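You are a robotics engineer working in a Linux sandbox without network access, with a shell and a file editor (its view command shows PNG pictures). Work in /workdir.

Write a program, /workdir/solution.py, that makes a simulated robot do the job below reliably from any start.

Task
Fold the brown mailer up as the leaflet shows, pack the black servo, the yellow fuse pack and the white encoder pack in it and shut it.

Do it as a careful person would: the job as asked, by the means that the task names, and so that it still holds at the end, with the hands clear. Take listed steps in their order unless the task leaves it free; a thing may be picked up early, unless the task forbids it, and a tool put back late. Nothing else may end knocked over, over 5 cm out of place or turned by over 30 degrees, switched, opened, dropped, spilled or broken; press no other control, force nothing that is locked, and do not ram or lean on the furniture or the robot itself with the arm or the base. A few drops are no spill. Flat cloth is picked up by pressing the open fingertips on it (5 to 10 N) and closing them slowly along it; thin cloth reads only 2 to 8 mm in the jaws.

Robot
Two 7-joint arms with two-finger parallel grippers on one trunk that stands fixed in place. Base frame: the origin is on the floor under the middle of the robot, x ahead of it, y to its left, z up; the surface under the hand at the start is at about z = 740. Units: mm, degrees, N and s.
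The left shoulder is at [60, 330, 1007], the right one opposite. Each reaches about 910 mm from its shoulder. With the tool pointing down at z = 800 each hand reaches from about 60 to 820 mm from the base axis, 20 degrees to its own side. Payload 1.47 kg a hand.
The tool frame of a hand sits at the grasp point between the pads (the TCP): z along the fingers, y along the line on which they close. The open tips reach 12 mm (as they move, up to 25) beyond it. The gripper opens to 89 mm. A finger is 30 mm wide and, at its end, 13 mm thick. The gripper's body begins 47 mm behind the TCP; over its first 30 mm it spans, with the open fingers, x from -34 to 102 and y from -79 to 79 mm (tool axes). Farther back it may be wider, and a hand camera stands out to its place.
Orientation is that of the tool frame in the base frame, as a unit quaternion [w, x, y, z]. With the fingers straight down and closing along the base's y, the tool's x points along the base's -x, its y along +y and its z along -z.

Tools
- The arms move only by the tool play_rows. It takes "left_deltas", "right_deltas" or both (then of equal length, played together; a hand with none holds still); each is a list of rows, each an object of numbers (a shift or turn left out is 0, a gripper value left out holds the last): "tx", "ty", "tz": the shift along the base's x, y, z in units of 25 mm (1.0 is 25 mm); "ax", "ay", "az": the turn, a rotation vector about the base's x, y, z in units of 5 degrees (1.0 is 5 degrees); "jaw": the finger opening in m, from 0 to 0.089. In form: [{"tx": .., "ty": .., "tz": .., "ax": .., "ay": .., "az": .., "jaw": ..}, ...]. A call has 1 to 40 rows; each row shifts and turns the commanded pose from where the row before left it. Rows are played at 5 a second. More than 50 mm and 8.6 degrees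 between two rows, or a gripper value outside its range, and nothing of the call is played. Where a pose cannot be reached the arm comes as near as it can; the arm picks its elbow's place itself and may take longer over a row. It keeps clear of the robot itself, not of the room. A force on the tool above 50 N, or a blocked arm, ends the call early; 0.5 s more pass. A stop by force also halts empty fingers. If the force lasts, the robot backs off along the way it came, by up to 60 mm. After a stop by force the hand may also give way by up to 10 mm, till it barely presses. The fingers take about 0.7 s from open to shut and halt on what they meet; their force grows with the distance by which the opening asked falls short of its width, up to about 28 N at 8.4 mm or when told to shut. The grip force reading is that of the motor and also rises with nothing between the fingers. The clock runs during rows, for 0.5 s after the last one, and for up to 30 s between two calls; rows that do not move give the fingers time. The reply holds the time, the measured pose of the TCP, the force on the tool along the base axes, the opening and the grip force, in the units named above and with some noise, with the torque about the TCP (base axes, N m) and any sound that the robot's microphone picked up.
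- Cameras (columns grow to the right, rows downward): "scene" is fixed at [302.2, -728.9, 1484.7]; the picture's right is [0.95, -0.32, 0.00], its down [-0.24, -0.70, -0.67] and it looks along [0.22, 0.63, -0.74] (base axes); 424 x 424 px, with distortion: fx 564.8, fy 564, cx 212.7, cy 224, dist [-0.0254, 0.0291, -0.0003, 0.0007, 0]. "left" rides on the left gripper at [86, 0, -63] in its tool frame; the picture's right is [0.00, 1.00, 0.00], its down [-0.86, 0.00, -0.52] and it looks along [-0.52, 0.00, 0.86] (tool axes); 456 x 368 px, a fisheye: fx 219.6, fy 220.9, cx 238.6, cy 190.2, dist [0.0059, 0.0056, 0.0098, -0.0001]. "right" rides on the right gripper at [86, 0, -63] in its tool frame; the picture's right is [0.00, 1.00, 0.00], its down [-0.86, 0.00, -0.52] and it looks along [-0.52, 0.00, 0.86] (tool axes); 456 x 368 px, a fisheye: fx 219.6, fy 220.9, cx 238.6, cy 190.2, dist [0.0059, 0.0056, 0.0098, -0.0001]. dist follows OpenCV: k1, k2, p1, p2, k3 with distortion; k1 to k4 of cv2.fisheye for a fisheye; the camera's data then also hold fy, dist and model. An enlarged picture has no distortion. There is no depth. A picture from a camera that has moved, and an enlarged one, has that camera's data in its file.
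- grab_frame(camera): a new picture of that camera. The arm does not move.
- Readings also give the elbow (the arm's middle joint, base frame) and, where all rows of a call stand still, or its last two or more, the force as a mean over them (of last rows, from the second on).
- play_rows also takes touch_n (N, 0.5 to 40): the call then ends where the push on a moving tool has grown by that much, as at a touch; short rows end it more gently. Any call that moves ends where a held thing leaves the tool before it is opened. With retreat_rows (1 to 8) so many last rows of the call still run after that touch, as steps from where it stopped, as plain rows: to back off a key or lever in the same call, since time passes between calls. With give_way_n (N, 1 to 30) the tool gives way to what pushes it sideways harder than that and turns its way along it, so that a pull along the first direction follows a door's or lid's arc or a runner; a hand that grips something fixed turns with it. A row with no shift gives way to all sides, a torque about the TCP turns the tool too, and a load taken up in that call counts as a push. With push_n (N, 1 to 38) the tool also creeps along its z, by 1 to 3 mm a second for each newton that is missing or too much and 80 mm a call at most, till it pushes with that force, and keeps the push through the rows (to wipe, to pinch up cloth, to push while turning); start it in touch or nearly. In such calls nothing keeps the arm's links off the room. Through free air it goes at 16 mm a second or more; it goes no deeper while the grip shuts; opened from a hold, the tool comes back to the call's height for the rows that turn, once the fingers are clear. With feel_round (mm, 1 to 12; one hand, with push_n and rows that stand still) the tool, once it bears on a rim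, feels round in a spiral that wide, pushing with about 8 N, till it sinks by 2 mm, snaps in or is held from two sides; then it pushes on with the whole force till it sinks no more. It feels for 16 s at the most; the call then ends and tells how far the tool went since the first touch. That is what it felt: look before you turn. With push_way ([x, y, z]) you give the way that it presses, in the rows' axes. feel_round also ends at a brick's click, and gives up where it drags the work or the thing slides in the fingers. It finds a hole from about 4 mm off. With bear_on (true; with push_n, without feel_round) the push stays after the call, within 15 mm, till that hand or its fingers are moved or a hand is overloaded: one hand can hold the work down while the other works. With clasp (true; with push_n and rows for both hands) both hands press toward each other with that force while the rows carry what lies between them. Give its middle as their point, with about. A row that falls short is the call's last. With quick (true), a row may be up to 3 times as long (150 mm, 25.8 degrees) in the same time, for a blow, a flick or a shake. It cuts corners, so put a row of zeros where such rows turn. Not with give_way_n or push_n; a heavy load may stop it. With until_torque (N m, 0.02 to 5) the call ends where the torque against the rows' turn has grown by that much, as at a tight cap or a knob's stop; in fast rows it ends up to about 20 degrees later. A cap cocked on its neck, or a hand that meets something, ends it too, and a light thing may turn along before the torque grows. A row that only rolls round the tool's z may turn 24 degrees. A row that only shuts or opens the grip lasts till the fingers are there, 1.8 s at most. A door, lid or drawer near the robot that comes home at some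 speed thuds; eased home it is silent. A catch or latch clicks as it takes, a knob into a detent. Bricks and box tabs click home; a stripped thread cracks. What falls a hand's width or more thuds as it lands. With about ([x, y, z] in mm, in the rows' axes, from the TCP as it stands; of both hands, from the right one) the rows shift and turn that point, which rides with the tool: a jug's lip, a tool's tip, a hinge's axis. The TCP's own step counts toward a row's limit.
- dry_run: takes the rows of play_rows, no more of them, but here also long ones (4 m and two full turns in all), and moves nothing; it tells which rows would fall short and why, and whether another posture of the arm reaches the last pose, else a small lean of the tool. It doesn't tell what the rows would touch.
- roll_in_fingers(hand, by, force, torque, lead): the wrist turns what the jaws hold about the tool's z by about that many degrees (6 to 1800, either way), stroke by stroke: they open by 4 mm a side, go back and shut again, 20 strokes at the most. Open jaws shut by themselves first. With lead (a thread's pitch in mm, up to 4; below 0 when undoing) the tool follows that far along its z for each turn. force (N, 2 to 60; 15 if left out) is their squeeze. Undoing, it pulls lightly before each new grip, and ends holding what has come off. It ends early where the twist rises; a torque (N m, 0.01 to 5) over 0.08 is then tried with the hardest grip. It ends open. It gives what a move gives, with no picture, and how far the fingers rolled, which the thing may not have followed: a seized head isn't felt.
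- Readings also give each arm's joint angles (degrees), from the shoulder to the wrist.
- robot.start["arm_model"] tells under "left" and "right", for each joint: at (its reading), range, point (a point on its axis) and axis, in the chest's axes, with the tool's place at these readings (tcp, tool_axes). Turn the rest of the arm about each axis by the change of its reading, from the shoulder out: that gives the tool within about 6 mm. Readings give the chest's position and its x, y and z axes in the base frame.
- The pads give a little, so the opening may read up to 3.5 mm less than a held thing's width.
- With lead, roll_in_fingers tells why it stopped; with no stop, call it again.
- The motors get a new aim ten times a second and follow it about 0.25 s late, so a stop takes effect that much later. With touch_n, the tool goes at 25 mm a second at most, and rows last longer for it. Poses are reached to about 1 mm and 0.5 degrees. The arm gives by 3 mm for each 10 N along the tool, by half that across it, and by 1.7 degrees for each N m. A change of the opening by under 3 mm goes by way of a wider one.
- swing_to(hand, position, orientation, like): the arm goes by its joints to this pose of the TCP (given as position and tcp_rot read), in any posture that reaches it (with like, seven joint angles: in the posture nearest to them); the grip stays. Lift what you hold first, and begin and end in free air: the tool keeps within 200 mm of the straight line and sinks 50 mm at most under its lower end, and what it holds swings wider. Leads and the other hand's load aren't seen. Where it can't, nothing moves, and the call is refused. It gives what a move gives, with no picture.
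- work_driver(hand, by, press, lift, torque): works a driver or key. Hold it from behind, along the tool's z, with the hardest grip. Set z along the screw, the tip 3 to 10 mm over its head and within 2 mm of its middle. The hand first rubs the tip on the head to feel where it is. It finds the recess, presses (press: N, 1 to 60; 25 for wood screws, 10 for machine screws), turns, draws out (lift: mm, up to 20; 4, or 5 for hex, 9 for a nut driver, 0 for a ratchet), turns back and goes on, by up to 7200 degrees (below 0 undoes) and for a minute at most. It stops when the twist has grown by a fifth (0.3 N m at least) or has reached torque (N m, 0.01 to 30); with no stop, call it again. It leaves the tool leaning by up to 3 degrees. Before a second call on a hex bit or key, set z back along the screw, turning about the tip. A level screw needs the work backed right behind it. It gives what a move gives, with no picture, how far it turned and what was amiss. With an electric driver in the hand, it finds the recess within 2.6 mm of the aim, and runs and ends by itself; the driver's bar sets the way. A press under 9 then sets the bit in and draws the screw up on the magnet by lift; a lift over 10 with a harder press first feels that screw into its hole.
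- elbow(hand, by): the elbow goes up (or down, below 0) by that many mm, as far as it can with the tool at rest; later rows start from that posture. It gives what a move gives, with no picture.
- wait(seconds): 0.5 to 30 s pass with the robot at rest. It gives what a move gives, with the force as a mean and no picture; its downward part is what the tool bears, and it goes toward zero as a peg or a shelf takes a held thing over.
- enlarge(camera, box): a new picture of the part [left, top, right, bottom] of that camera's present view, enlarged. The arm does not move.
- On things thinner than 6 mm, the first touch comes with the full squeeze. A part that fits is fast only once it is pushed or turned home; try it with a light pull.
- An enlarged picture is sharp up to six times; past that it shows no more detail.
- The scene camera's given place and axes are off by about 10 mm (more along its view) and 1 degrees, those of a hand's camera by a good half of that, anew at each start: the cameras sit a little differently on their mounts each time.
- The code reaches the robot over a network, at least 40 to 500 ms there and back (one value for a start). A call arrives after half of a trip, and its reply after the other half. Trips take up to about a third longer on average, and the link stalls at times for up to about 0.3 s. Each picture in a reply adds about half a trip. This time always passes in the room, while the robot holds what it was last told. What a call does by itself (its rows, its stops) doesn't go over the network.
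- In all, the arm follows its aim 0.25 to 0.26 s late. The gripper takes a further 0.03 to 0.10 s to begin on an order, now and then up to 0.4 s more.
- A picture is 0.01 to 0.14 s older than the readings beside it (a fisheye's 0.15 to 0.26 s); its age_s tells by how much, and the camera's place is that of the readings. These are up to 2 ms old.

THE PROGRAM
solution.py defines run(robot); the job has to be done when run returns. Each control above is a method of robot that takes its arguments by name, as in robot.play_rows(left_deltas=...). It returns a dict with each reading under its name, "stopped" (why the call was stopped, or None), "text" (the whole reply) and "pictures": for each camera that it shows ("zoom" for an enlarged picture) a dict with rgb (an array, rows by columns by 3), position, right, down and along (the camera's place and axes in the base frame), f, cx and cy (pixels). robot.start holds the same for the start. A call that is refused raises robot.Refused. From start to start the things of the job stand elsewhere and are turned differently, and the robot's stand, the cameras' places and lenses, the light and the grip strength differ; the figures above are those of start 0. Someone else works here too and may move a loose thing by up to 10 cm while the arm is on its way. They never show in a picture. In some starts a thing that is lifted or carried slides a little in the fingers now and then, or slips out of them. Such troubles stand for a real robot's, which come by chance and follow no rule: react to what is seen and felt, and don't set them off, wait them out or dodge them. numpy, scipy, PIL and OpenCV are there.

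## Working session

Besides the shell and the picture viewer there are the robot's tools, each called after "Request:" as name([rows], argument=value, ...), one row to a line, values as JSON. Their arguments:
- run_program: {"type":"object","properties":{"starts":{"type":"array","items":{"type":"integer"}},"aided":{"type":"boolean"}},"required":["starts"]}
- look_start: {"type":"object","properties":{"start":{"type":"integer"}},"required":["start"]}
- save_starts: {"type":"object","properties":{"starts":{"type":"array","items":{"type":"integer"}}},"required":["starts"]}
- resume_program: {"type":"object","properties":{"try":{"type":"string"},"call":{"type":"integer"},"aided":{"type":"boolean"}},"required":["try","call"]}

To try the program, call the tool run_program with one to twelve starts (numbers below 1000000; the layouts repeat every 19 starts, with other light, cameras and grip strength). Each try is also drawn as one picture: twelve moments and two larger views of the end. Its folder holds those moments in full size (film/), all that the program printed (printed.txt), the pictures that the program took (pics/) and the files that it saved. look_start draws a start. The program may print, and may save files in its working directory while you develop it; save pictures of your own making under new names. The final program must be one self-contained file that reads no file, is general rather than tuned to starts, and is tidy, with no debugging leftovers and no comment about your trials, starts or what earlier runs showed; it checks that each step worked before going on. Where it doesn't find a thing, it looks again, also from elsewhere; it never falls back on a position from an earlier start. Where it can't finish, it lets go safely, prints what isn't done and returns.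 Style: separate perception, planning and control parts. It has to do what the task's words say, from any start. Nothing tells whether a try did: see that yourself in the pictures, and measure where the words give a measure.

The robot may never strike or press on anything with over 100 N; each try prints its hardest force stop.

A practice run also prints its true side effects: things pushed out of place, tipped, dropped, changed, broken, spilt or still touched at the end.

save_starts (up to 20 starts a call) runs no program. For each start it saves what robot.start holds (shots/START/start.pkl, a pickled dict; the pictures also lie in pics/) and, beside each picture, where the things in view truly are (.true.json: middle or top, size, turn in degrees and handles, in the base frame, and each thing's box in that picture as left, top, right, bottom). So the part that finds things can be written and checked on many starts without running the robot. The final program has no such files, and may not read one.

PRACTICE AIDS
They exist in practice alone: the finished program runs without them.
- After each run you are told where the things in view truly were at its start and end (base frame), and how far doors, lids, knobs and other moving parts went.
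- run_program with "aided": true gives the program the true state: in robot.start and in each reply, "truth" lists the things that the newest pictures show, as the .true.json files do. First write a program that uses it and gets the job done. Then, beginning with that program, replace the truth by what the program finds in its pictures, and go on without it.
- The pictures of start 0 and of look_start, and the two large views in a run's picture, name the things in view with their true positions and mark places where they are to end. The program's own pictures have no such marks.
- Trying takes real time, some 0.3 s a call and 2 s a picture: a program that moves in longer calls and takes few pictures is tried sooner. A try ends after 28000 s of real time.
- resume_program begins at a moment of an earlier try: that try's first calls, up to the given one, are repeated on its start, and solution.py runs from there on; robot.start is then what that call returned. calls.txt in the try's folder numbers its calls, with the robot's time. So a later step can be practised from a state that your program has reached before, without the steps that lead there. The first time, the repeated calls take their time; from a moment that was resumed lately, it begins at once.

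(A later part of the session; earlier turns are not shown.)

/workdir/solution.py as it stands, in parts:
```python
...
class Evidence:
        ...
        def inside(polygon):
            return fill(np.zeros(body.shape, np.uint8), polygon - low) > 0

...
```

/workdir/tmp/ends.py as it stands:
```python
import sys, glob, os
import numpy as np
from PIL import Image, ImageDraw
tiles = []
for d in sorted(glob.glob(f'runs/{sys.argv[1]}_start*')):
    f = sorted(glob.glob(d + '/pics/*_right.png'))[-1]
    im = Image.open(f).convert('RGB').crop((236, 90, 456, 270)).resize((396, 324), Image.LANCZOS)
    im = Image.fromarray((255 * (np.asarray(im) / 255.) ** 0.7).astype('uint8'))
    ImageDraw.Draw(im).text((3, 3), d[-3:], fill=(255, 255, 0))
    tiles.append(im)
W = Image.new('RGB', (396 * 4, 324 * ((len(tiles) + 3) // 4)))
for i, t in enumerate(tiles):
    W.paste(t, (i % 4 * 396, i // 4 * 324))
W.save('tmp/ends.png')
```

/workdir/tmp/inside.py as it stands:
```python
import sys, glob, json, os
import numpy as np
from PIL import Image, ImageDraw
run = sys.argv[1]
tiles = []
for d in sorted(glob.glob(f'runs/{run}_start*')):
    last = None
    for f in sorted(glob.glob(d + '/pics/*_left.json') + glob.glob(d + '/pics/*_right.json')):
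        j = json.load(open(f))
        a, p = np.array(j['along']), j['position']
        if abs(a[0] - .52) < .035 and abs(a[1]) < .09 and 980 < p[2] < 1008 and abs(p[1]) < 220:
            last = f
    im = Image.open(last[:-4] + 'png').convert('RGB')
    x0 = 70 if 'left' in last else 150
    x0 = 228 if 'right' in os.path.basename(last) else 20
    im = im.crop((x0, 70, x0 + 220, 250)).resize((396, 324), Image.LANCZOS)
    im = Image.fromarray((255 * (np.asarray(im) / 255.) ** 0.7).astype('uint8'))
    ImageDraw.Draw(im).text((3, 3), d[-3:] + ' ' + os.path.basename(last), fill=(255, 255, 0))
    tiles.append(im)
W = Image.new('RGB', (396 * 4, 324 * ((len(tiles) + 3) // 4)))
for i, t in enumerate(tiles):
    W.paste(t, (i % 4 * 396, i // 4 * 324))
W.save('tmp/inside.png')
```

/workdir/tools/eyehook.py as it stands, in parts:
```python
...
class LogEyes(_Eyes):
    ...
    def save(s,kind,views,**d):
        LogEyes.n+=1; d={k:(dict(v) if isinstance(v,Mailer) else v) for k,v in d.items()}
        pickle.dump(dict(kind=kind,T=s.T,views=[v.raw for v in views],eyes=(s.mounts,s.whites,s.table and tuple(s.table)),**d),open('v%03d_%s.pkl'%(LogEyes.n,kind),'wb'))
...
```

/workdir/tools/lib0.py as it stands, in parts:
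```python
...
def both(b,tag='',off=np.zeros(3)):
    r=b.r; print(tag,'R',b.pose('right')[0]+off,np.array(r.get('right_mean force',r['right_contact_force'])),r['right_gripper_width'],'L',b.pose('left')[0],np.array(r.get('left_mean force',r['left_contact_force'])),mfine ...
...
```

Request:
run_program(starts=[136,137,138,139,140,141,142])

```text
start 136: the program ran to its end; ended at 931 s after 454 calls; force stops 0; side effects: none; picture: runs/072_start136/film.png
truly, at the start (base frame, mm): brown mailer middle [464.0, -23.0, 741.0], turned -121.0 degrees; black servo middle [431.0, 192.0, 750.0], turned 79.0 degrees; brown mailer inside top [467.0, -25.0, 743.0], turned -121.0 degrees; yellow fuse pack middle [533.0, 248.0, 748.0], turned -68.0 degrees; white encoder pack middle [472.0, -480.0, 749.0], turned 12.0 degrees; brown mailer left front ear middle [445.0, 116.0, 741.0], turned to -0.0 degrees (shut 90.0, open 0.0); brown mailer left inner wall middle [560.0, 140.0, 741.0], turned to 0.0 degrees (shut 90.0, open 0.0); brown mailer left wall top middle [543.0, 110.0, 741.0], turned to 0.0 degrees (shut 90.0, open 0.0); brown mailer left outer wall middle [525.0, 80.0, 741.0], turned to -0.0 degrees (shut 90.0, open 0.0); brown mailer left back ear middle [594.0, 27.0, 741.0], turned to 0.0 degrees (shut 90.0, open 0.0); brown mailer front wall middle [388.0, 22.0, 741.0], turned to 0.0 degrees (shut 90.0, open 0.0); brown mailer right outer wall middle [402.0, -126.0, 741.0], turned to -0.0 degrees (shut 90.0, open 0.0); brown mailer right back ear middle [482.0, -162.0, 741.0], turned to 0.0 degrees (shut 90.0, open 0.0); brown mailer right wall top middle [385.0, -156.0, 741.0], turned to 0.0 degrees (shut 90.0, open 0.0); brown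 mailer right inner wall middle [367.0, -186.0, 741.0], turned to 0.0 degrees (shut 90.0, open 0.0); brown mailer back wall middle [540.0, -68.0, 741.0], turned to -0.0 degrees (shut 90.0, open 0.0)
truly, at the end (base frame, mm): brown mailer middle [464.0, -43.0, 741.0], turned -87.0 degrees; brown mailer left wall top middle [460.0, 42.0, 805.0], turned to 83.1 degrees (shut 90.0, open 0.0); brown mailer right wall top middle [468.0, -128.0, 805.0], turned to 83.6 degrees (shut 90.0, open 0.0); brown mailer left front ear middle [426.0, 40.0, 774.0], turned to 89.6 degrees (shut 90.0, open 0.0); brown mailer right front ear middle [434.0, -130.0, 774.0], turned to 89.5 degrees (shut 90.0, open 0.0); brown mailer left lid wing middle [461.0, 32.0, 780.0], turned to 94.1 degrees (shut 90.0, open 0.0); brown mailer right lid wing middle [468.0, -120.0, 780.0], turned to 89.0 degrees (shut 90.0, open 0.0); brown mailer left outer wall middle [460.0, 45.0, 773.0], turned to 89.6 degrees (shut 90.0, open 0.0); brown mailer left inner wall middle [460.0, 38.0, 774.0], turned to 96.2 degrees (shut 90.0, open 0.0); brown mailer right outer wall middle [468.0, -131.0, 773.0], turned to 89.6 degrees (shut 90.0, open 0.0); brown mailer right inner wall middle [467.0, -124.0, 774.0], turned to 95.7 degrees (shut 90.0, open 0.0); brown mailer lid middle [464.0, -43.0, 804.0], turned to 89.9 degrees (shut 90.0, open 0.0); brown mailer tuck flap middle [410.0, -45.0, 775.0], turned to 89.5 degrees (shut 90.0, open 0.0); brown mailer front wall middle [405.0, -46.0, 773.0], turned to 85.5 degrees (shut 90.0, open 0.0)
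truly, parts that move: brown mailer left front ear turns from 90 (shut) to 0 (open) degrees: -0 at the start, -27.9 to 166.7 on the way, 89.6 at the end; brown mailer left inner wall turns from 90 (shut) to 0 (open) degrees: 0 at the start, 0 to 109.2 on the way, 96.2 at the end; brown mailer left wall top turns from 90 (shut) to 0 (open) degrees: 0 at the start, -0.2 to 98.8 on the way, 83.1 at the end; brown mailer left outer wall turns from 90 (shut) to 0 (open) degrees: -0 at the start, -0.1 to 90.6 on the way, 89.6 at the end; brown mailer left back ear turns from 90 (shut) to 0 (open) degrees: 0 at the start, -1.1 to 166.8 on the way, 89.6 at the end; brown mailer front wall turns from 90 (shut) to 0 (open) degrees: 0 at the start, 0 to 147 on the way, 85.5 at the end; brown mailer right outer wall turns from 90 (shut) to 0 (open) degrees: -0 at the start, -0.1 to 90.4 on the way, 89.6 at the end; brown mailer right back ear turns from 90 (shut) to 0 (open) degrees: 0 at the start, 0 to 160.2 on the way, 89.5 at the end
Setback while trying to make room for the blank: stopped in row 2 (left hand): the held thing left the tool; the commanded pose is now the measured one
The mailer is folded, packed and shut.

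start 137: the program ran to its end; ended at 816 s after 448 calls; force stops 0; side effects: none; picture: runs/072_start137/film.png
truly, at the start (base frame, mm): brown mailer middle [559.0, -42.0, 741.0], turned -124.0 degrees; black servo middle [548.0, 271.0, 750.0], turned 51.0 degrees; brown mailer inside top [562.0, -44.0, 743.0], turned -124.0 degrees; yellow fuse pack middle [459.0, 298.0, 748.0], turned 174.0 degrees; white encoder pack middle [555.0, -302.0, 749.0], turned 59.0 degrees; brown mailer left front ear middle [548.0, 97.0, 741.0], turned to -0.0 degrees (shut 90.0, open 0.0); brown mailer right inner wall middle [453.0, -199.0, 741.0], turned to 0.0 degrees (shut 90.0, open 0.0); brown mailer right wall top middle [472.0, -170.0, 741.0], turned to 0.0 degrees (shut 90.0, open 0.0); brown mailer right outer wall middle [491.0, -142.0, 741.0], turned to -0.0 degrees (shut 90.0, open 0.0); brown mailer right front ear middle [425.0, -85.0, 741.0], turned to -0.0 degrees (shut 90.0, open 0.0); brown mailer left inner wall middle [665.0, 115.0, 741.0], turned to 0.0 degrees (shut 90.0, open 0.0); brown mailer left wall top middle [645.0, 86.0, 741.0], turned to 0.0 degrees (shut 90.0, open 0.0); brown mailer right back ear middle [569.0, -182.0, 741.0], turned to 0.0 degrees (shut 90.0, open 0.0); brown mailer front wall middle [486.0, 7.0, 741.0], turned to 0.0 degrees (shut 90.0, open 0.0); brown mailer left outer wall middle [626.0, 57.0, 741.0], turned to -0.0 degrees (shut 90.0, open 0.0); brown mailer right lid wing middle [647.0, -223.0, 741.0], turned to 0.0 degrees (shut 90.0, open 0.0)
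truly, at the end (base frame, mm): brown mailer right wall top middle [469.0, -108.0, 805.0], turned to 80.9 degrees (shut 90.0, open 0.0); brown mailer left wall top middle [474.0, 62.0, 805.0], turned to 85.2 degrees (shut 90.0, open 0.0); brown mailer right front ear middle [435.0, -107.0, 773.0], turned to 89.5 degrees (shut 90.0, open 0.0); brown mailer left front ear middle [441.0, 63.0, 773.0], turned to 89.5 degrees (shut 90.0, open 0.0); brown mailer right lid wing middle [470.0, -99.0, 780.0], turned to 92.9 degrees (shut 90.0, open 0.0); brown mailer right outer wall middle [469.0, -111.0, 773.0], turned to 89.6 degrees (shut 90.0, open 0.0); brown mailer left lid wing middle [475.0, 53.0, 780.0], turned to 92.7 degrees (shut 90.0, open 0.0); brown mailer right inner wall middle [469.0, -104.0, 775.0], turned to 98.4 degrees (shut 90.0, open 0.0); brown mailer left outer wall middle [474.0, 66.0, 773.0], turned to 89.6 degrees (shut 90.0, open 0.0); brown mailer left inner wall middle [474.0, 59.0, 774.0], turned to 94.1 degrees (shut 90.0, open 0.0); brown mailer lid middle [472.0, -23.0, 803.0], turned to 90.2 degrees (shut 90.0, open 0.0); brown mailer tuck flap middle [418.0, -21.0, 774.0], turned to 89.3 degrees (shut 90.0, open 0.0); brown mailer front wall middle [413.0, -21.0, 773.0], turned to 86.2 degrees (shut 90.0, open 0.0)
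truly, parts that move: brown mailer left front ear turns from 90 (shut) to 0 (open) degrees: -0 at the start, -27.6 to 161.6 on the way, 89.5 at the end; brown mailer right inner wall turns from 90 (shut) to 0 (open) degrees: 0 at the start, -0.1 to 108.5 on the way, 98.4 at the end; brown mailer right wall top turns from 90 (shut) to 0 (open) degrees: 0 at the start, 0 to 98.5 on the way, 80.9 at the end; brown mailer right outer wall turns from 90 (shut) to 0 (open) degrees: -0 at the start, -0 to 90.4 on the way, 89.6 at the end; brown mailer right front ear turns from 90 (shut) to 0 (open) degrees: -0 at the start, -27.6 to 161.8 on the way, 89.5 at the end; brown mailer left inner wall turns from 90 (shut) to 0 (open) degrees: 0 at the start, 0 to 109.1 on the way, 94.1 at the end; brown mailer left wall top turns from 90 (shut) to 0 (open) degrees: 0 at the start, -0.3 to 98.6 on the way, 85.2 at the end; brown mailer right back ear turns from 90 (shut) to 0 (open) degrees: 0 at the start, 0 to 159.9 on the way, 89.5 at the end
The mailer is folded, packed and shut.

start 138: the program ran to its end; ended at 899 s after 433 calls; force stops 0; side effects: none; picture: runs/072_start138/film.png
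truly, at the start (base frame, mm): brown mailer middle [486.0, -107.0, 741.0], turned -77.0 degrees; black servo middle [406.0, 130.0, 750.0], turned -164.0 degrees; brown mailer inside top [490.0, -106.0, 743.0], turned -77.0 degrees; yellow fuse pack middle [581.0, 128.0, 748.0], turned 176.0 degrees; white encoder pack middle [612.0, -467.0, 749.0], turned 2.0 degrees; brown mailer left inner wall middle [444.0, 78.0, 741.0], turned to 0.0 degrees (shut 90.0, open 0.0); brown mailer left wall top middle [452.0, 45.0, 741.0], turned to 0.0 degrees (shut 90.0, open 0.0); brown mailer right front ear middle [425.0, -233.0, 741.0], turned to -0.0 degrees (shut 90.0, open 0.0); brown mailer left front ear middle [377.0, -18.0, 741.0], turned to -0.0 degrees (shut 90.0, open 0.0); brown mailer left outer wall middle [460.0, 11.0, 741.0], turned to -0.0 degrees (shut 90.0, open 0.0); brown mailer front wall middle [400.0, -126.0, 741.0], turned to 0.0 degrees (shut 90.0, open 0.0); brown mailer right outer wall middle [512.0, -224.0, 741.0], turned to -0.0 degrees (shut 90.0, open 0.0); brown mailer right wall top middle [520.0, -258.0, 741.0], turned to 0.0 degrees (shut 90.0, open 0.0); brown mailer right inner wall middle [527.0, -291.0, 741.0], turned to 0.0 degrees (shut 90.0, open 0.0); brown mailer left back ear middle [546.0, 20.0, 741.0], turned to 0.0 degrees (shut 90.0, open 0.0); brown mailer right back ear middle [595.0, -195.0, 741.0], turned to 0.0 degrees (shut 90.0, open 0.0)
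truly, at the end (base frame, mm): brown mailer middle [461.0, -21.0, 741.0], turned -91.0 degrees; brown mailer left wall top middle [463.0, 65.0, 805.0], turned to 84.4 degrees (shut 90.0, open 0.0); brown mailer right wall top middle [459.0, -106.0, 805.0], turned to 84.3 degrees (shut 90.0, open 0.0); brown mailer right front ear middle [426.0, -105.0, 773.0], turned to 89.5 degrees (shut 90.0, open 0.0); brown mailer left front ear middle [430.0, 65.0, 773.0], turned to 89.5 degrees (shut 90.0, open 0.0); brown mailer right lid wing middle [465.0, -98.0, 780.0], turned to 89.2 degrees (shut 90.0, open 0.0); brown mailer left lid wing middle [468.0, 55.0, 780.0], turned to 92.6 degrees (shut 90.0, open 0.0); brown mailer left outer wall middle [464.0, 68.0, 773.0], turned to 89.5 degrees (shut 90.0, open 0.0); brown mailer right outer wall middle [459.0, -109.0, 773.0], turned to 89.5 degrees (shut 90.0, open 0.0); brown mailer right inner wall middle [460.0, -102.0, 774.0], turned to 95.0 degrees (shut 90.0, open 0.0); brown mailer left inner wall middle [463.0, 61.0, 774.0], turned to 94.9 degrees (shut 90.0, open 0.0); brown mailer lid middle [466.0, -21.0, 804.0], turned to 93.9 degrees (shut 90.0, open 0.0); brown mailer tuck flap middle [410.0, -19.0, 775.0], turned to 85.0 degrees (shut 90.0, open 0.0); brown mailer front wall middle [403.0, -19.0, 773.0], turned to 85.8 degrees (shut 90.0, open 0.0); brown mailer back wall middle [520.0, -22.0, 773.0], turned to 86.9 degrees (shut 90.0, open 0.0)
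truly, parts that move: brown mailer left inner wall turns from 90 (shut) to 0 (open) degrees: 0 at the start, 0 to 108.9 on the way, 94.9 at the end; brown mailer left wall top turns from 90 (shut) to 0 (open) degrees: 0 at the start, -0.2 to 98.3 on the way, 84.4 at the end; brown mailer right front ear turns from 90 (shut) to 0 (open) degrees: -0 at the start, -22.9 to 162.6 on the way, 89.5 at the end; brown mailer left front ear turns from 90 (shut) to 0 (open) degrees: -0 at the start, -22.9 to 165.5 on the way, 89.5 at the end; brown mailer left outer wall turns from 90 (shut) to 0 (open) degrees: -0 at the start, -0.1 to 90.7 on the way, 89.5 at the end; brown mailer front wall turns from 90 (shut) to 0 (open) degrees: 0 at the start, 0 to 144.7 on the way, 85.8 at the end; brown mailer right outer wall turns from 90 (shut) to 0 (open) degrees: -0 at the start, -0 to 90.5 on the way, 89.5 at the end; brown mailer right wall top turns from 90 (shut) to 0 (open) degrees: 0 at the start, 0 to 97.9 on the way, 84.3 at the end
The mailer is folded, packed and shut.

start 139: the program ran to its end; ended at 876 s after 408 calls; force stops 0; side effects: none; picture: runs/072_start139/film.png
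truly, at the start (base frame, mm): brown mailer middle [514.0, -12.0, 741.0], turned -101.0 degrees; black servo middle [710.0, 186.0, 750.0], turned -64.0 degrees; brown mailer inside top [518.0, -13.0, 743.0], turned -101.0 degrees; yellow fuse pack middle [465.0, 246.0, 748.0], turned 150.0 degrees; white encoder pack middle [621.0, -316.0, 749.0], turned -107.0 degrees; brown mailer left front ear middle [450.0, 112.0, 741.0], turned to -0.0 degrees (shut 90.0, open 0.0); brown mailer left inner wall middle [551.0, 173.0, 741.0], turned to 0.0 degrees (shut 90.0, open 0.0); brown mailer left wall top middle [544.0, 139.0, 741.0], turned to 0.0 degrees (shut 90.0, open 0.0); brown mailer right front ear middle [408.0, -103.0, 741.0], turned to -0.0 degrees (shut 90.0, open 0.0); brown mailer right outer wall middle [491.0, -130.0, 741.0], turned to -0.0 degrees (shut 90.0, open 0.0); brown mailer right wall top middle [484.0, -164.0, 741.0], turned to 0.0 degrees (shut 90.0, open 0.0); brown mailer right inner wall middle [477.0, -198.0, 741.0], turned to 0.0 degrees (shut 90.0, open 0.0); brown mailer left outer wall middle [537.0, 105.0, 741.0], turned to -0.0 degrees (shut 90.0, open 0.0); brown mailer right back ear middle [577.0, -137.0, 741.0], turned to 0.0 degrees (shut 90.0, open 0.0); brown mailer front wall middle [428.0, 5.0, 741.0], turned to 0.0 degrees (shut 90.0, open 0.0); brown mailer back wall middle [600.0, -30.0, 741.0], turned to -0.0 degrees (shut 90.0, open 0.0)
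truly, at the end (base frame, mm): brown mailer middle [483.0, -16.0, 741.0], turned -92.0 degrees; brown mailer left wall top middle [487.0, 69.0, 805.0], turned to 84.1 degrees (shut 90.0, open 0.0); brown mailer right wall top middle [480.0, -101.0, 805.0], turned to 80.7 degrees (shut 90.0, open 0.0); brown mailer left front ear middle [454.0, 71.0, 773.0], turned to 89.5 degrees (shut 90.0, open 0.0); brown mailer right front ear middle [446.0, -99.0, 773.0], turned to 89.5 degrees (shut 90.0, open 0.0); brown mailer left outer wall middle [487.0, 73.0, 773.0], turned to 89.5 degrees (shut 90.0, open 0.0); brown mailer left lid wing middle [493.0, 59.0, 780.0], turned to 93.4 degrees (shut 90.0, open 0.0); brown mailer left inner wall middle [487.0, 66.0, 774.0], turned to 95.2 degrees (shut 90.0, open 0.0); brown mailer right outer wall middle [480.0, -104.0, 773.0], turned to 89.6 degrees (shut 90.0, open 0.0); brown mailer right lid wing middle [487.0, -91.0, 780.0], turned to 94.5 degrees (shut 90.0, open 0.0); brown mailer right inner wall middle [480.0, -97.0, 775.0], turned to 98.6 degrees (shut 90.0, open 0.0); brown mailer lid middle [490.0, -16.0, 803.0], turned to 95.7 degrees (shut 90.0, open 0.0); brown mailer tuck flap middle [433.0, -14.0, 775.0], turned to 83.0 degrees (shut 90.0, open 0.0); brown mailer front wall middle [425.0, -13.0, 773.0], turned to 86.3 degrees (shut 90.0, open 0.0); brown mailer back wall middle [542.0, -18.0, 773.0], turned to 85.2 degrees (shut 90.0, open 0.0)
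truly, parts that move: brown mailer left front ear turns from 90 (shut) to 0 (open) degrees: -0 at the start, -27.9 to 168 on the way, 89.5 at the end; brown mailer left inner wall turns from 90 (shut) to 0 (open) degrees: 0 at the start, -0.4 to 108.5 on the way, 95.2 at the end; brown mailer left wall top turns from 90 (shut) to 0 (open) degrees: 0 at the start, -0.3 to 98.2 on the way, 84.1 at the end; brown mailer right front ear turns from 90 (shut) to 0 (open) degrees: -0 at the start, -27.9 to 164.1 on the way, 89.5 at the end; brown mailer right outer wall turns from 90 (shut) to 0 (open) degrees: -0 at the start, -0 to 90.5 on the way, 89.6 at the end; brown mailer right wall top turns from 90 (shut) to 0 (open) degrees: 0 at the start, -0.1 to 98.7 on the way, 80.7 at the end; brown mailer right inner wall turns from 90 (shut) to 0 (open) degrees: 0 at the start, -0.3 to 109 on the way, 98.6 at the end; brown mailer left outer wall turns from 90 (shut) to 0 (open) degrees: -0 at the start, -0.1 to 90.6 on the way, 89.5 at the end
The mailer is folded, packed and shut.

start 140: the program ran to its end; ended at 846 s after 432 calls; force stops 0; side effects: none; picture: runs/072_start140/film.png
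truly, at the start (base frame, mm): brown mailer middle [554.0, -49.0, 741.0], turned -102.0 degrees; black servo middle [540.0, 223.0, 750.0], turned -98.0 degrees; brown mailer inside top [558.0, -50.0, 743.0], turned -102.0 degrees; yellow fuse pack middle [662.0, 222.0, 748.0], turned 168.0 degrees; white encoder pack middle [507.0, -340.0, 749.0], turned -96.0 degrees; brown mailer right wall top middle [522.0, -201.0, 741.0], turned to 0.0 degrees (shut 90.0, open 0.0); brown mailer right outer wall middle [529.0, -166.0, 741.0], turned to -0.0 degrees (shut 90.0, open 0.0); brown mailer right inner wall middle [515.0, -234.0, 741.0], turned to 0.0 degrees (shut 90.0, open 0.0); brown mailer right back ear middle [616.0, -174.0, 741.0], turned to 0.0 degrees (shut 90.0, open 0.0); brown mailer right front ear middle [447.0, -139.0, 741.0], turned to -0.0 degrees (shut 90.0, open 0.0); brown mailer left inner wall middle [593.0, 136.0, 741.0], turned to 0.0 degrees (shut 90.0, open 0.0); brown mailer left wall top middle [586.0, 103.0, 741.0], turned to 0.0 degrees (shut 90.0, open 0.0); brown mailer back wall middle [640.0, -67.0, 741.0], turned to -0.0 degrees (shut 90.0, open 0.0); brown mailer right lid wing middle [705.0, -183.0, 741.0], turned to 0.0 degrees (shut 90.0, open 0.0); brown mailer front wall middle [468.0, -31.0, 741.0], turned to 0.0 degrees (shut 90.0, open 0.0); brown mailer left outer wall middle [579.0, 68.0, 741.0], turned to -0.0 degrees (shut 90.0, open 0.0)
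truly, at the end (base frame, mm): brown mailer right wall top middle [532.0, -106.0, 805.0], turned to 80.6 degrees (shut 90.0, open 0.0); brown mailer left wall top middle [533.0, 64.0, 805.0], turned to 83.0 degrees (shut 90.0, open 0.0); brown mailer right front ear middle [499.0, -106.0, 773.0], turned to 89.5 degrees (shut 90.0, open 0.0); brown mailer left front ear middle [500.0, 64.0, 773.0], turned to 89.5 degrees (shut 90.0, open 0.0); brown mailer right outer wall middle [532.0, -109.0, 773.0], turned to 89.6 degrees (shut 90.0, open 0.0); brown mailer left outer wall middle [533.0, 68.0, 773.0], turned to 89.6 degrees (shut 90.0, open 0.0); brown mailer right lid wing middle [538.0, -98.0, 779.0], turned to 89.1 degrees (shut 90.0, open 0.0); brown mailer right inner wall middle [532.0, -102.0, 775.0], turned to 98.6 degrees (shut 90.0, open 0.0); brown mailer left inner wall middle [533.0, 61.0, 774.0], turned to 96.3 degrees (shut 90.0, open 0.0); brown mailer left lid wing middle [539.0, 54.0, 779.0], turned to 94.7 degrees (shut 90.0, open 0.0); brown mailer lid middle [538.0, -21.0, 802.0], turned to 95.6 degrees (shut 90.0, open 0.0); brown mailer front wall middle [474.0, -21.0, 773.0], turned to 86.1 degrees (shut 90.0, open 0.0); brown mailer tuck flap middle [481.0, -21.0, 772.0], turned to 83.4 degrees (shut 90.0, open 0.0); brown mailer back wall middle [591.0, -21.0, 773.0], turned to 86.8 degrees (shut 90.0, open 0.0)
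truly, parts that move: brown mailer right wall top turns from 90 (shut) to 0 (open) degrees: 0 at the start, 0 to 98.1 on the way, 80.6 at the end; brown mailer right outer wall turns from 90 (shut) to 0 (open) degrees: -0 at the start, -0 to 90.4 on the way, 89.6 at the end; brown mailer right inner wall turns from 90 (shut) to 0 (open) degrees: 0 at the start, 0 to 108.3 on the way, 98.6 at the end; brown mailer right back ear turns from 90 (shut) to 0 (open) degrees: 0 at the start, 0 to 159.5 on the way, 89.5 at the end; brown mailer right front ear turns from 90 (shut) to 0 (open) degrees: -0 at the start, -27.9 to 160.1 on the way, 89.5 at the end; brown mailer left inner wall turns from 90 (shut) to 0 (open) degrees: 0 at the start, 0 to 108.2 on the way, 96.3 at the end; brown mailer left wall top turns from 90 (shut) to 0 (open) degrees: 0 at the start, -0.2 to 98.4 on the way, 83 at the end; brown mailer back wall turns from 90 (shut) to 0 (open) degrees: -0 at the start, -0 to 87.5 on the way, 86.8 at the end
Setback while trying to pack the yellow fuse pack: the yellow fuse pack isn't in the fingers
The mailer is folded, packed and shut.

start 141: the program ran to its end; ended at 967 s after 419 calls; force stops 0; side effects: none; picture: runs/072_start141/film.png
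truly, at the start (base frame, mm): brown mailer middle [518.0, -137.0, 741.0], turned -65.0 degrees; black servo middle [680.0, 66.0, 751.0], turned 44.0 degrees; brown mailer inside top [522.0, -135.0, 743.0], turned -65.0 degrees; yellow fuse pack middle [745.0, 184.0, 748.0], turned 179.0 degrees; white encoder pack middle [541.0, -477.0, 749.0], turned 97.0 degrees; brown mailer right front ear middle [486.0, -273.0, 741.0], turned to -0.0 degrees (shut 90.0, open 0.0); brown mailer front wall middle [439.0, -174.0, 741.0], turned to -0.0 degrees (shut 90.0, open 0.0); brown mailer right outer wall middle [569.0, -245.0, 741.0], turned to -0.0 degrees (shut 90.0, open 0.0); brown mailer left front ear middle [393.0, -74.0, 741.0], turned to -0.0 degrees (shut 90.0, open 0.0); brown mailer right wall top middle [584.0, -277.0, 741.0], turned to 0.0 degrees (shut 90.0, open 0.0); brown mailer right inner wall middle [598.0, -308.0, 741.0], turned to 0.0 degrees (shut 90.0, open 0.0); brown mailer left outer wall middle [468.0, -28.0, 741.0], turned to -0.0 degrees (shut 90.0, open 0.0); brown mailer right back ear middle [643.0, -200.0, 741.0], turned to 0.0 degrees (shut 90.0, open 0.0); brown mailer back wall middle [598.0, -99.0, 741.0], turned to -0.0 degrees (shut 90.0, open 0.0); brown mailer left wall top middle [453.0, 4.0, 741.0], turned to 0.0 degrees (shut 90.0, open 0.0)
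truly, at the end (base frame, mm): brown mailer middle [482.0, -19.0, 741.0], turned -90.0 degrees; brown mailer left wall top middle [482.0, 66.0, 805.0], turned to 84.4 degrees (shut 90.0, open 0.0); brown mailer right wall top middle [482.0, -105.0, 805.0], turned to 84.9 degrees (shut 90.0, open 0.0); brown mailer left front ear middle [448.0, 66.0, 773.0], turned to 89.5 degrees (shut 90.0, open 0.0); brown mailer right front ear middle [448.0, -104.0, 773.0], turned to 89.5 degrees (shut 90.0, open 0.0); brown mailer left lid wing middle [487.0, 55.0, 780.0], turned to 95.5 degrees (shut 90.0, open 0.0); brown mailer left outer wall middle [482.0, 69.0, 773.0], turned to 89.5 degrees (shut 90.0, open 0.0); brown mailer right lid wing middle [487.0, -96.0, 780.0], turned to 91.0 degrees (shut 90.0, open 0.0); brown mailer left inner wall middle [482.0, 62.0, 774.0], turned to 94.9 degrees (shut 90.0, open 0.0); brown mailer right outer wall middle [482.0, -108.0, 773.0], turned to 89.5 degrees (shut 90.0, open 0.0); brown mailer right inner wall middle [482.0, -101.0, 774.0], turned to 94.4 degrees (shut 90.0, open 0.0); brown mailer lid middle [487.0, -19.0, 803.0], turned to 93.9 degrees (shut 90.0, open 0.0); brown mailer tuck flap middle [430.0, -19.0, 774.0], turned to 85.1 degrees (shut 90.0, open 0.0); brown mailer front wall middle [423.0, -19.0, 773.0], turned to 85.7 degrees (shut 90.0, open 0.0); brown mailer back wall middle [540.0, -19.0, 773.0], turned to 87.3 degrees (shut 90.0, open 0.0)
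truly, parts that move: brown mailer right front ear turns from 90 (shut) to 0 (open) degrees: -0 at the start, -24 to 160.9 on the way, 89.5 at the end; brown mailer front wall turns from 90 (shut) to 0 (open) degrees: -0 at the start, -0 to 145.1 on the way, 85.7 at the end; brown mailer right outer wall turns from 90 (shut) to 0 (open) degrees: -0 at the start, -0 to 90.5 on the way, 89.5 at the end; brown mailer left front ear turns from 90 (shut) to 0 (open) degrees: -0 at the start, -24 to 162 on the way, 89.5 at the end; brown mailer right wall top turns from 90 (shut) to 0 (open) degrees: 0 at the start, 0 to 98.2 on the way, 84.9 at the end; brown mailer right inner wall turns from 90 (shut) to 0 (open) degrees: 0 at the start, 0 to 108.9 on the way, 94.4 at the end; brown mailer left outer wall turns from 90 (shut) to 0 (open) degrees: -0 at the start, -0 to 90.6 on the way, 89.5 at the end; brown mailer right back ear turns from 90 (shut) to 0 (open) degrees: 0 at the start, 0 to 162.7 on the way, 89.5 at the end
Setback while trying to make room for the blank: stopped in row 7 (left hand): the held thing left the tool; the commanded pose is now the measured one
The mailer is folded, packed and shut.

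start 142: the program ran to its end; ended at 926 s after 417 calls; force stops 0; side effects: none; picture: runs/072_start142/film.png
truly, at the start (base frame, mm): brown mailer middle [539.0, -54.0, 741.0], turned -90.0 degrees; black servo middle [510.0, 264.0, 750.0], turned 41.0 degrees; brown mailer inside top [543.0, -54.0, 743.0], turned -90.0 degrees; yellow fuse pack middle [620.0, 228.0, 748.0], turned 67.0 degrees; white encoder pack middle [613.0, -462.0, 749.0], turned -114.0 degrees; brown mailer left front ear middle [452.0, 56.0, 741.0], turned to -0.0 degrees (shut 90.0, open 0.0); brown mailer left inner wall middle [538.0, 135.0, 741.0], turned to 0.0 degrees (shut 90.0, open 0.0); brown mailer left wall top middle [538.0, 101.0, 741.0], turned to 0.0 degrees (shut 90.0, open 0.0); brown mailer left outer wall middle [538.0, 66.0, 741.0], turned to -0.0 degrees (shut 90.0, open 0.0); brown mailer front wall middle [451.0, -54.0, 741.0], turned to 0.0 degrees (shut 90.0, open 0.0); brown mailer left back ear middle [625.0, 57.0, 741.0], turned to 0.0 degrees (shut 90.0, open 0.0); brown mailer right front ear middle [453.0, -164.0, 741.0], turned to -0.0 degrees (shut 90.0, open 0.0); brown mailer right wall top middle [539.0, -209.0, 741.0], turned to 0.0 degrees (shut 90.0, open 0.0); brown mailer right inner wall middle [540.0, -243.0, 741.0], turned to 0.0 degrees (shut 90.0, open 0.0); brown mailer right outer wall middle [539.0, -174.0, 741.0], turned to -0.0 degrees (shut 90.0, open 0.0); brown mailer back wall middle [627.0, -53.0, 741.0], turned to -0.0 degrees (shut 90.0, open 0.0)
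truly, at the end (base frame, mm): brown mailer right wall top middle [487.0, -123.0, 805.0], turned to 82.9 degrees (shut 90.0, open 0.0); brown mailer left wall top middle [488.0, 48.0, 805.0], turned to 82.8 degrees (shut 90.0, open 0.0); brown mailer right front ear middle [454.0, -123.0, 773.0], turned to 89.5 degrees (shut 90.0, open 0.0); brown mailer left front ear middle [454.0, 48.0, 773.0], turned to 89.5 degrees (shut 90.0, open 0.0); brown mailer right outer wall middle [487.0, -126.0, 773.0], turned to 89.6 degrees (shut 90.0, open 0.0); brown mailer left outer wall middle [488.0, 51.0, 773.0], turned to 89.6 degrees (shut 90.0, open 0.0); brown mailer right lid wing middle [493.0, -114.0, 779.0], turned to 92.3 degrees (shut 90.0, open 0.0); brown mailer right inner wall middle [487.0, -119.0, 774.0], turned to 96.4 degrees (shut 90.0, open 0.0); brown mailer left lid wing middle [494.0, 38.0, 779.0], turned to 93.9 degrees (shut 90.0, open 0.0); brown mailer left inner wall middle [488.0, 44.0, 774.0], turned to 96.5 degrees (shut 90.0, open 0.0); brown mailer lid middle [493.0, -38.0, 802.0], turned to 95.4 degrees (shut 90.0, open 0.0); brown mailer front wall middle [429.0, -37.0, 773.0], turned to 86.2 degrees (shut 90.0, open 0.0); brown mailer tuck flap middle [436.0, -37.0, 772.0], turned to 83.6 degrees (shut 90.0, open 0.0); brown mailer back wall middle [546.0, -38.0, 773.0], turned to 86.7 degrees (shut 90.0, open 0.0)
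truly, parts that move: brown mailer left front ear turns from 90 (shut) to 0 (open) degrees: -0 at the start, -27.5 to 160.9 on the way, 89.5 at the end; brown mailer left inner wall turns from 90 (shut) to 0 (open) degrees: 0 at the start, 0 to 109 on the way, 96.5 at the end; brown mailer left wall top turns from 90 (shut) to 0 (open) degrees: 0 at the start, -0.3 to 98.2 on the way, 82.8 at the end; brown mailer left outer wall turns from 90 (shut) to 0 (open) degrees: -0 at the start, -0 to 90.5 on the way, 89.6 at the end; brown mailer front wall turns from 90 (shut) to 0 (open) degrees: 0 at the start, 0 to 146.3 on the way, 86.2 at the end; brown mailer left back ear turns from 90 (shut) to 0 (open) degrees: 0 at the start, -1.4 to 167.5 on the way, 89.5 at the end; brown mailer right front ear turns from 90 (shut) to 0 (open) degrees: -0 at the start, -27.5 to 162.7 on the way, 89.5 at the end; brown mailer right wall top turns from 90 (shut) to 0 (open) degrees: 0 at the start, 0 to 98.7 on the way, 82.9 at the end
Setback while trying to pack the yellow fuse pack: stopped in row 13 (left hand): the held thing left the tool; the commanded pose is now the measured one
The mailer is folded, packed and shut.
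```

```bash
cd /workdir && python3 tmp/inside.py 072 && python3 tmp/ends.py 072 && python3 -c "
from PIL import Image
a,b=Image.open('tmp/inside.png'),Image.open('tmp/ends.png')
W=Image.new('RGB',(a.width,a.height+b.height));W.paste(a,(0,0));W.paste(b,(0,a.height));W.save('tmp/both.png')"; cmp solution.py runs/072_start142/solution.py && echo same; grep -h "Setback\|didn't\|Stopped" runs/07[12]_start*/printed.txt | sort | uniq -c; grep -l "Setback\|didn't" runs/07[12]_start*/printed.txt
```

```text
same
      1 Setback while trying to fold the left ears in: a finger met something beside the left front ear
      1 Setback while trying to make room for the blank: stopped in row 2 (left hand): the held thing left the tool; the commanded pose is now the measured one
      1 Setback while trying to make room for the blank: stopped in row 7 (left hand): the held thing left the tool; the commanded pose is now the measured one
      1 Setback while trying to make room for the blank: the black servo isn't in the fingers
      1 Setback while trying to pack the black servo: the black servo isn't in the fingers
      1 Setback while trying to pack the white encoder pack: a finger met something beside the white encoder pack
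      1 Setback while trying to pack the yellow fuse pack: stopped in row 13 (left hand): the held thing left the tool; the commanded pose is now the measured one
      1 Setback while trying to pack the yellow fuse pack: stopped in row 33 (left hand): the held thing left the tool; the commanded pose is now the measured one
      2 Setback while trying to pack the yellow fuse pack: the yellow fuse pack isn't in the fingers
      1 The attempt to shut the lid didn't take.
runs/071_start124/printed.txt
runs/071_start127/printed.txt
runs/071_start129/printed.txt
runs/071_start130/printed.txt
runs/071_start131/printed.txt
runs/072_start136/printed.txt
runs/072_start140/printed.txt
runs/072_start141/printed.txt
runs/072_start142/printed.txt
```

View /workdir/tmp/both.png

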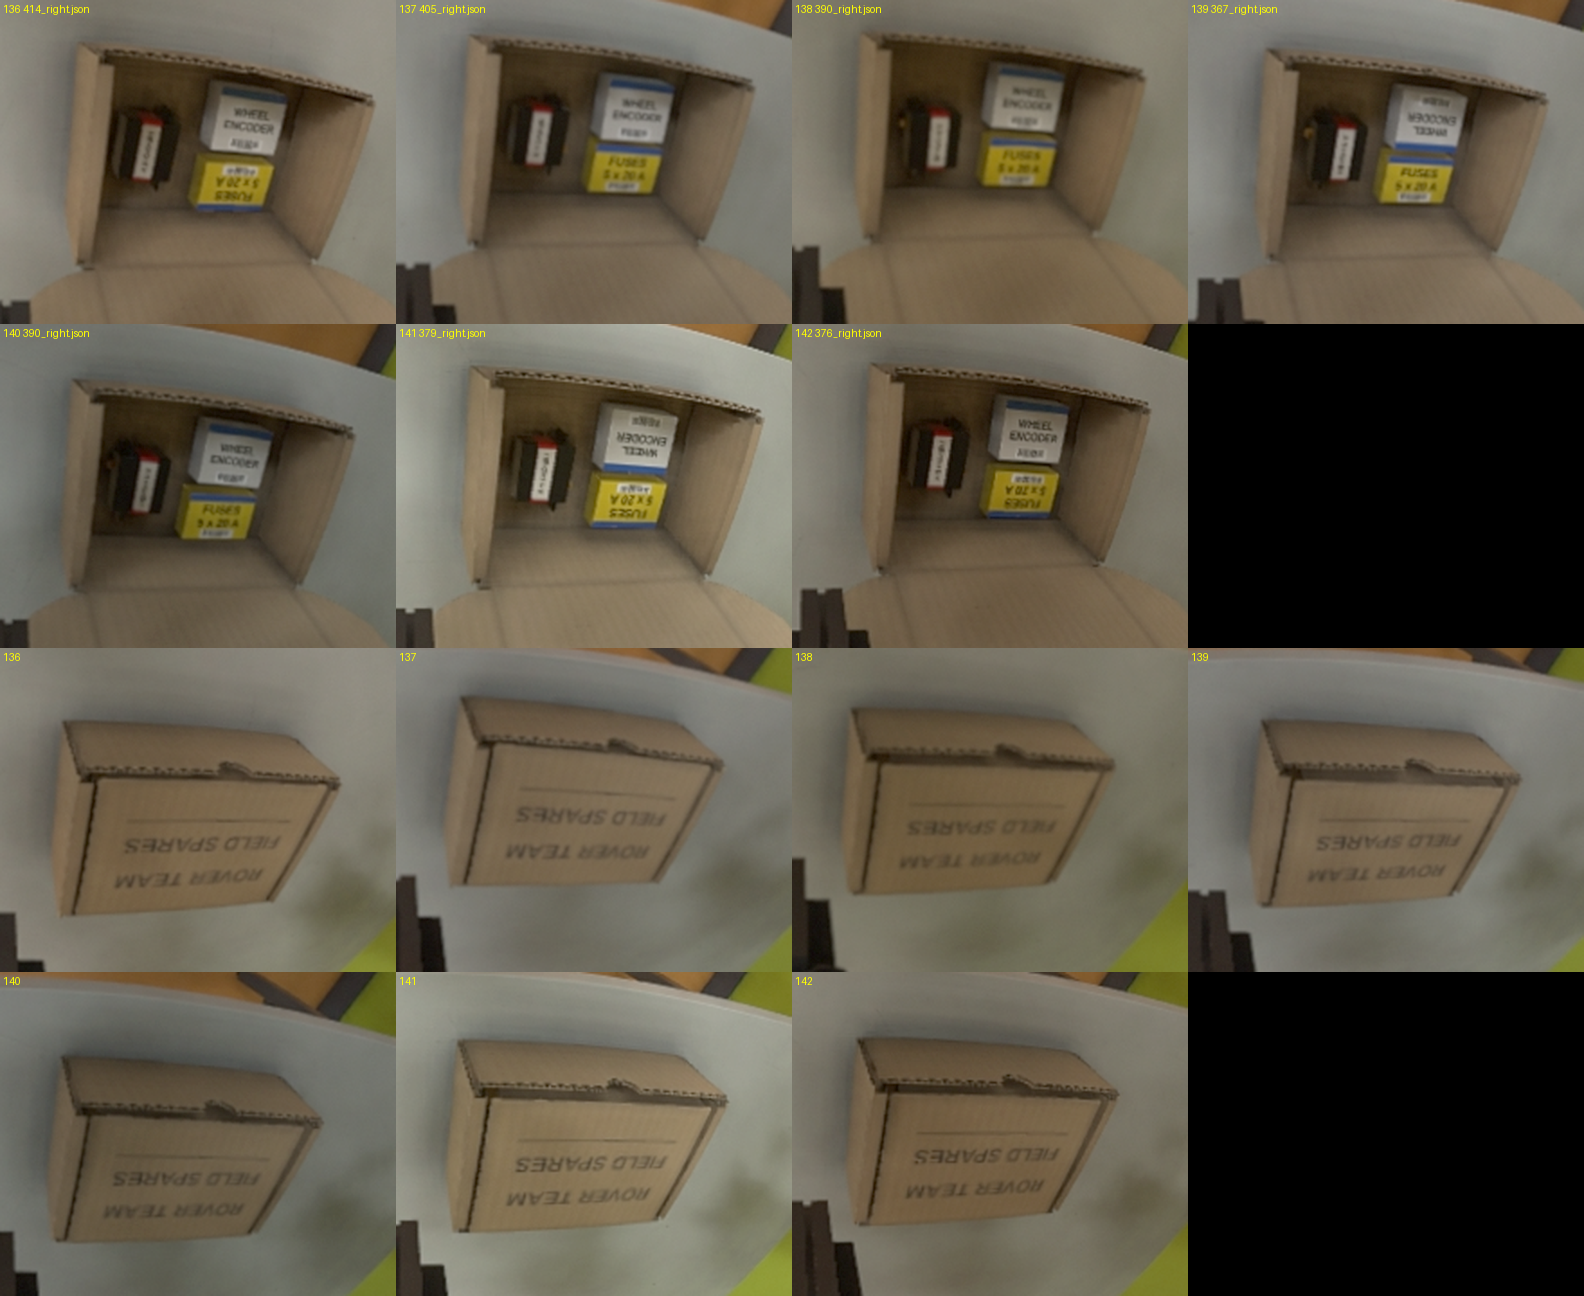

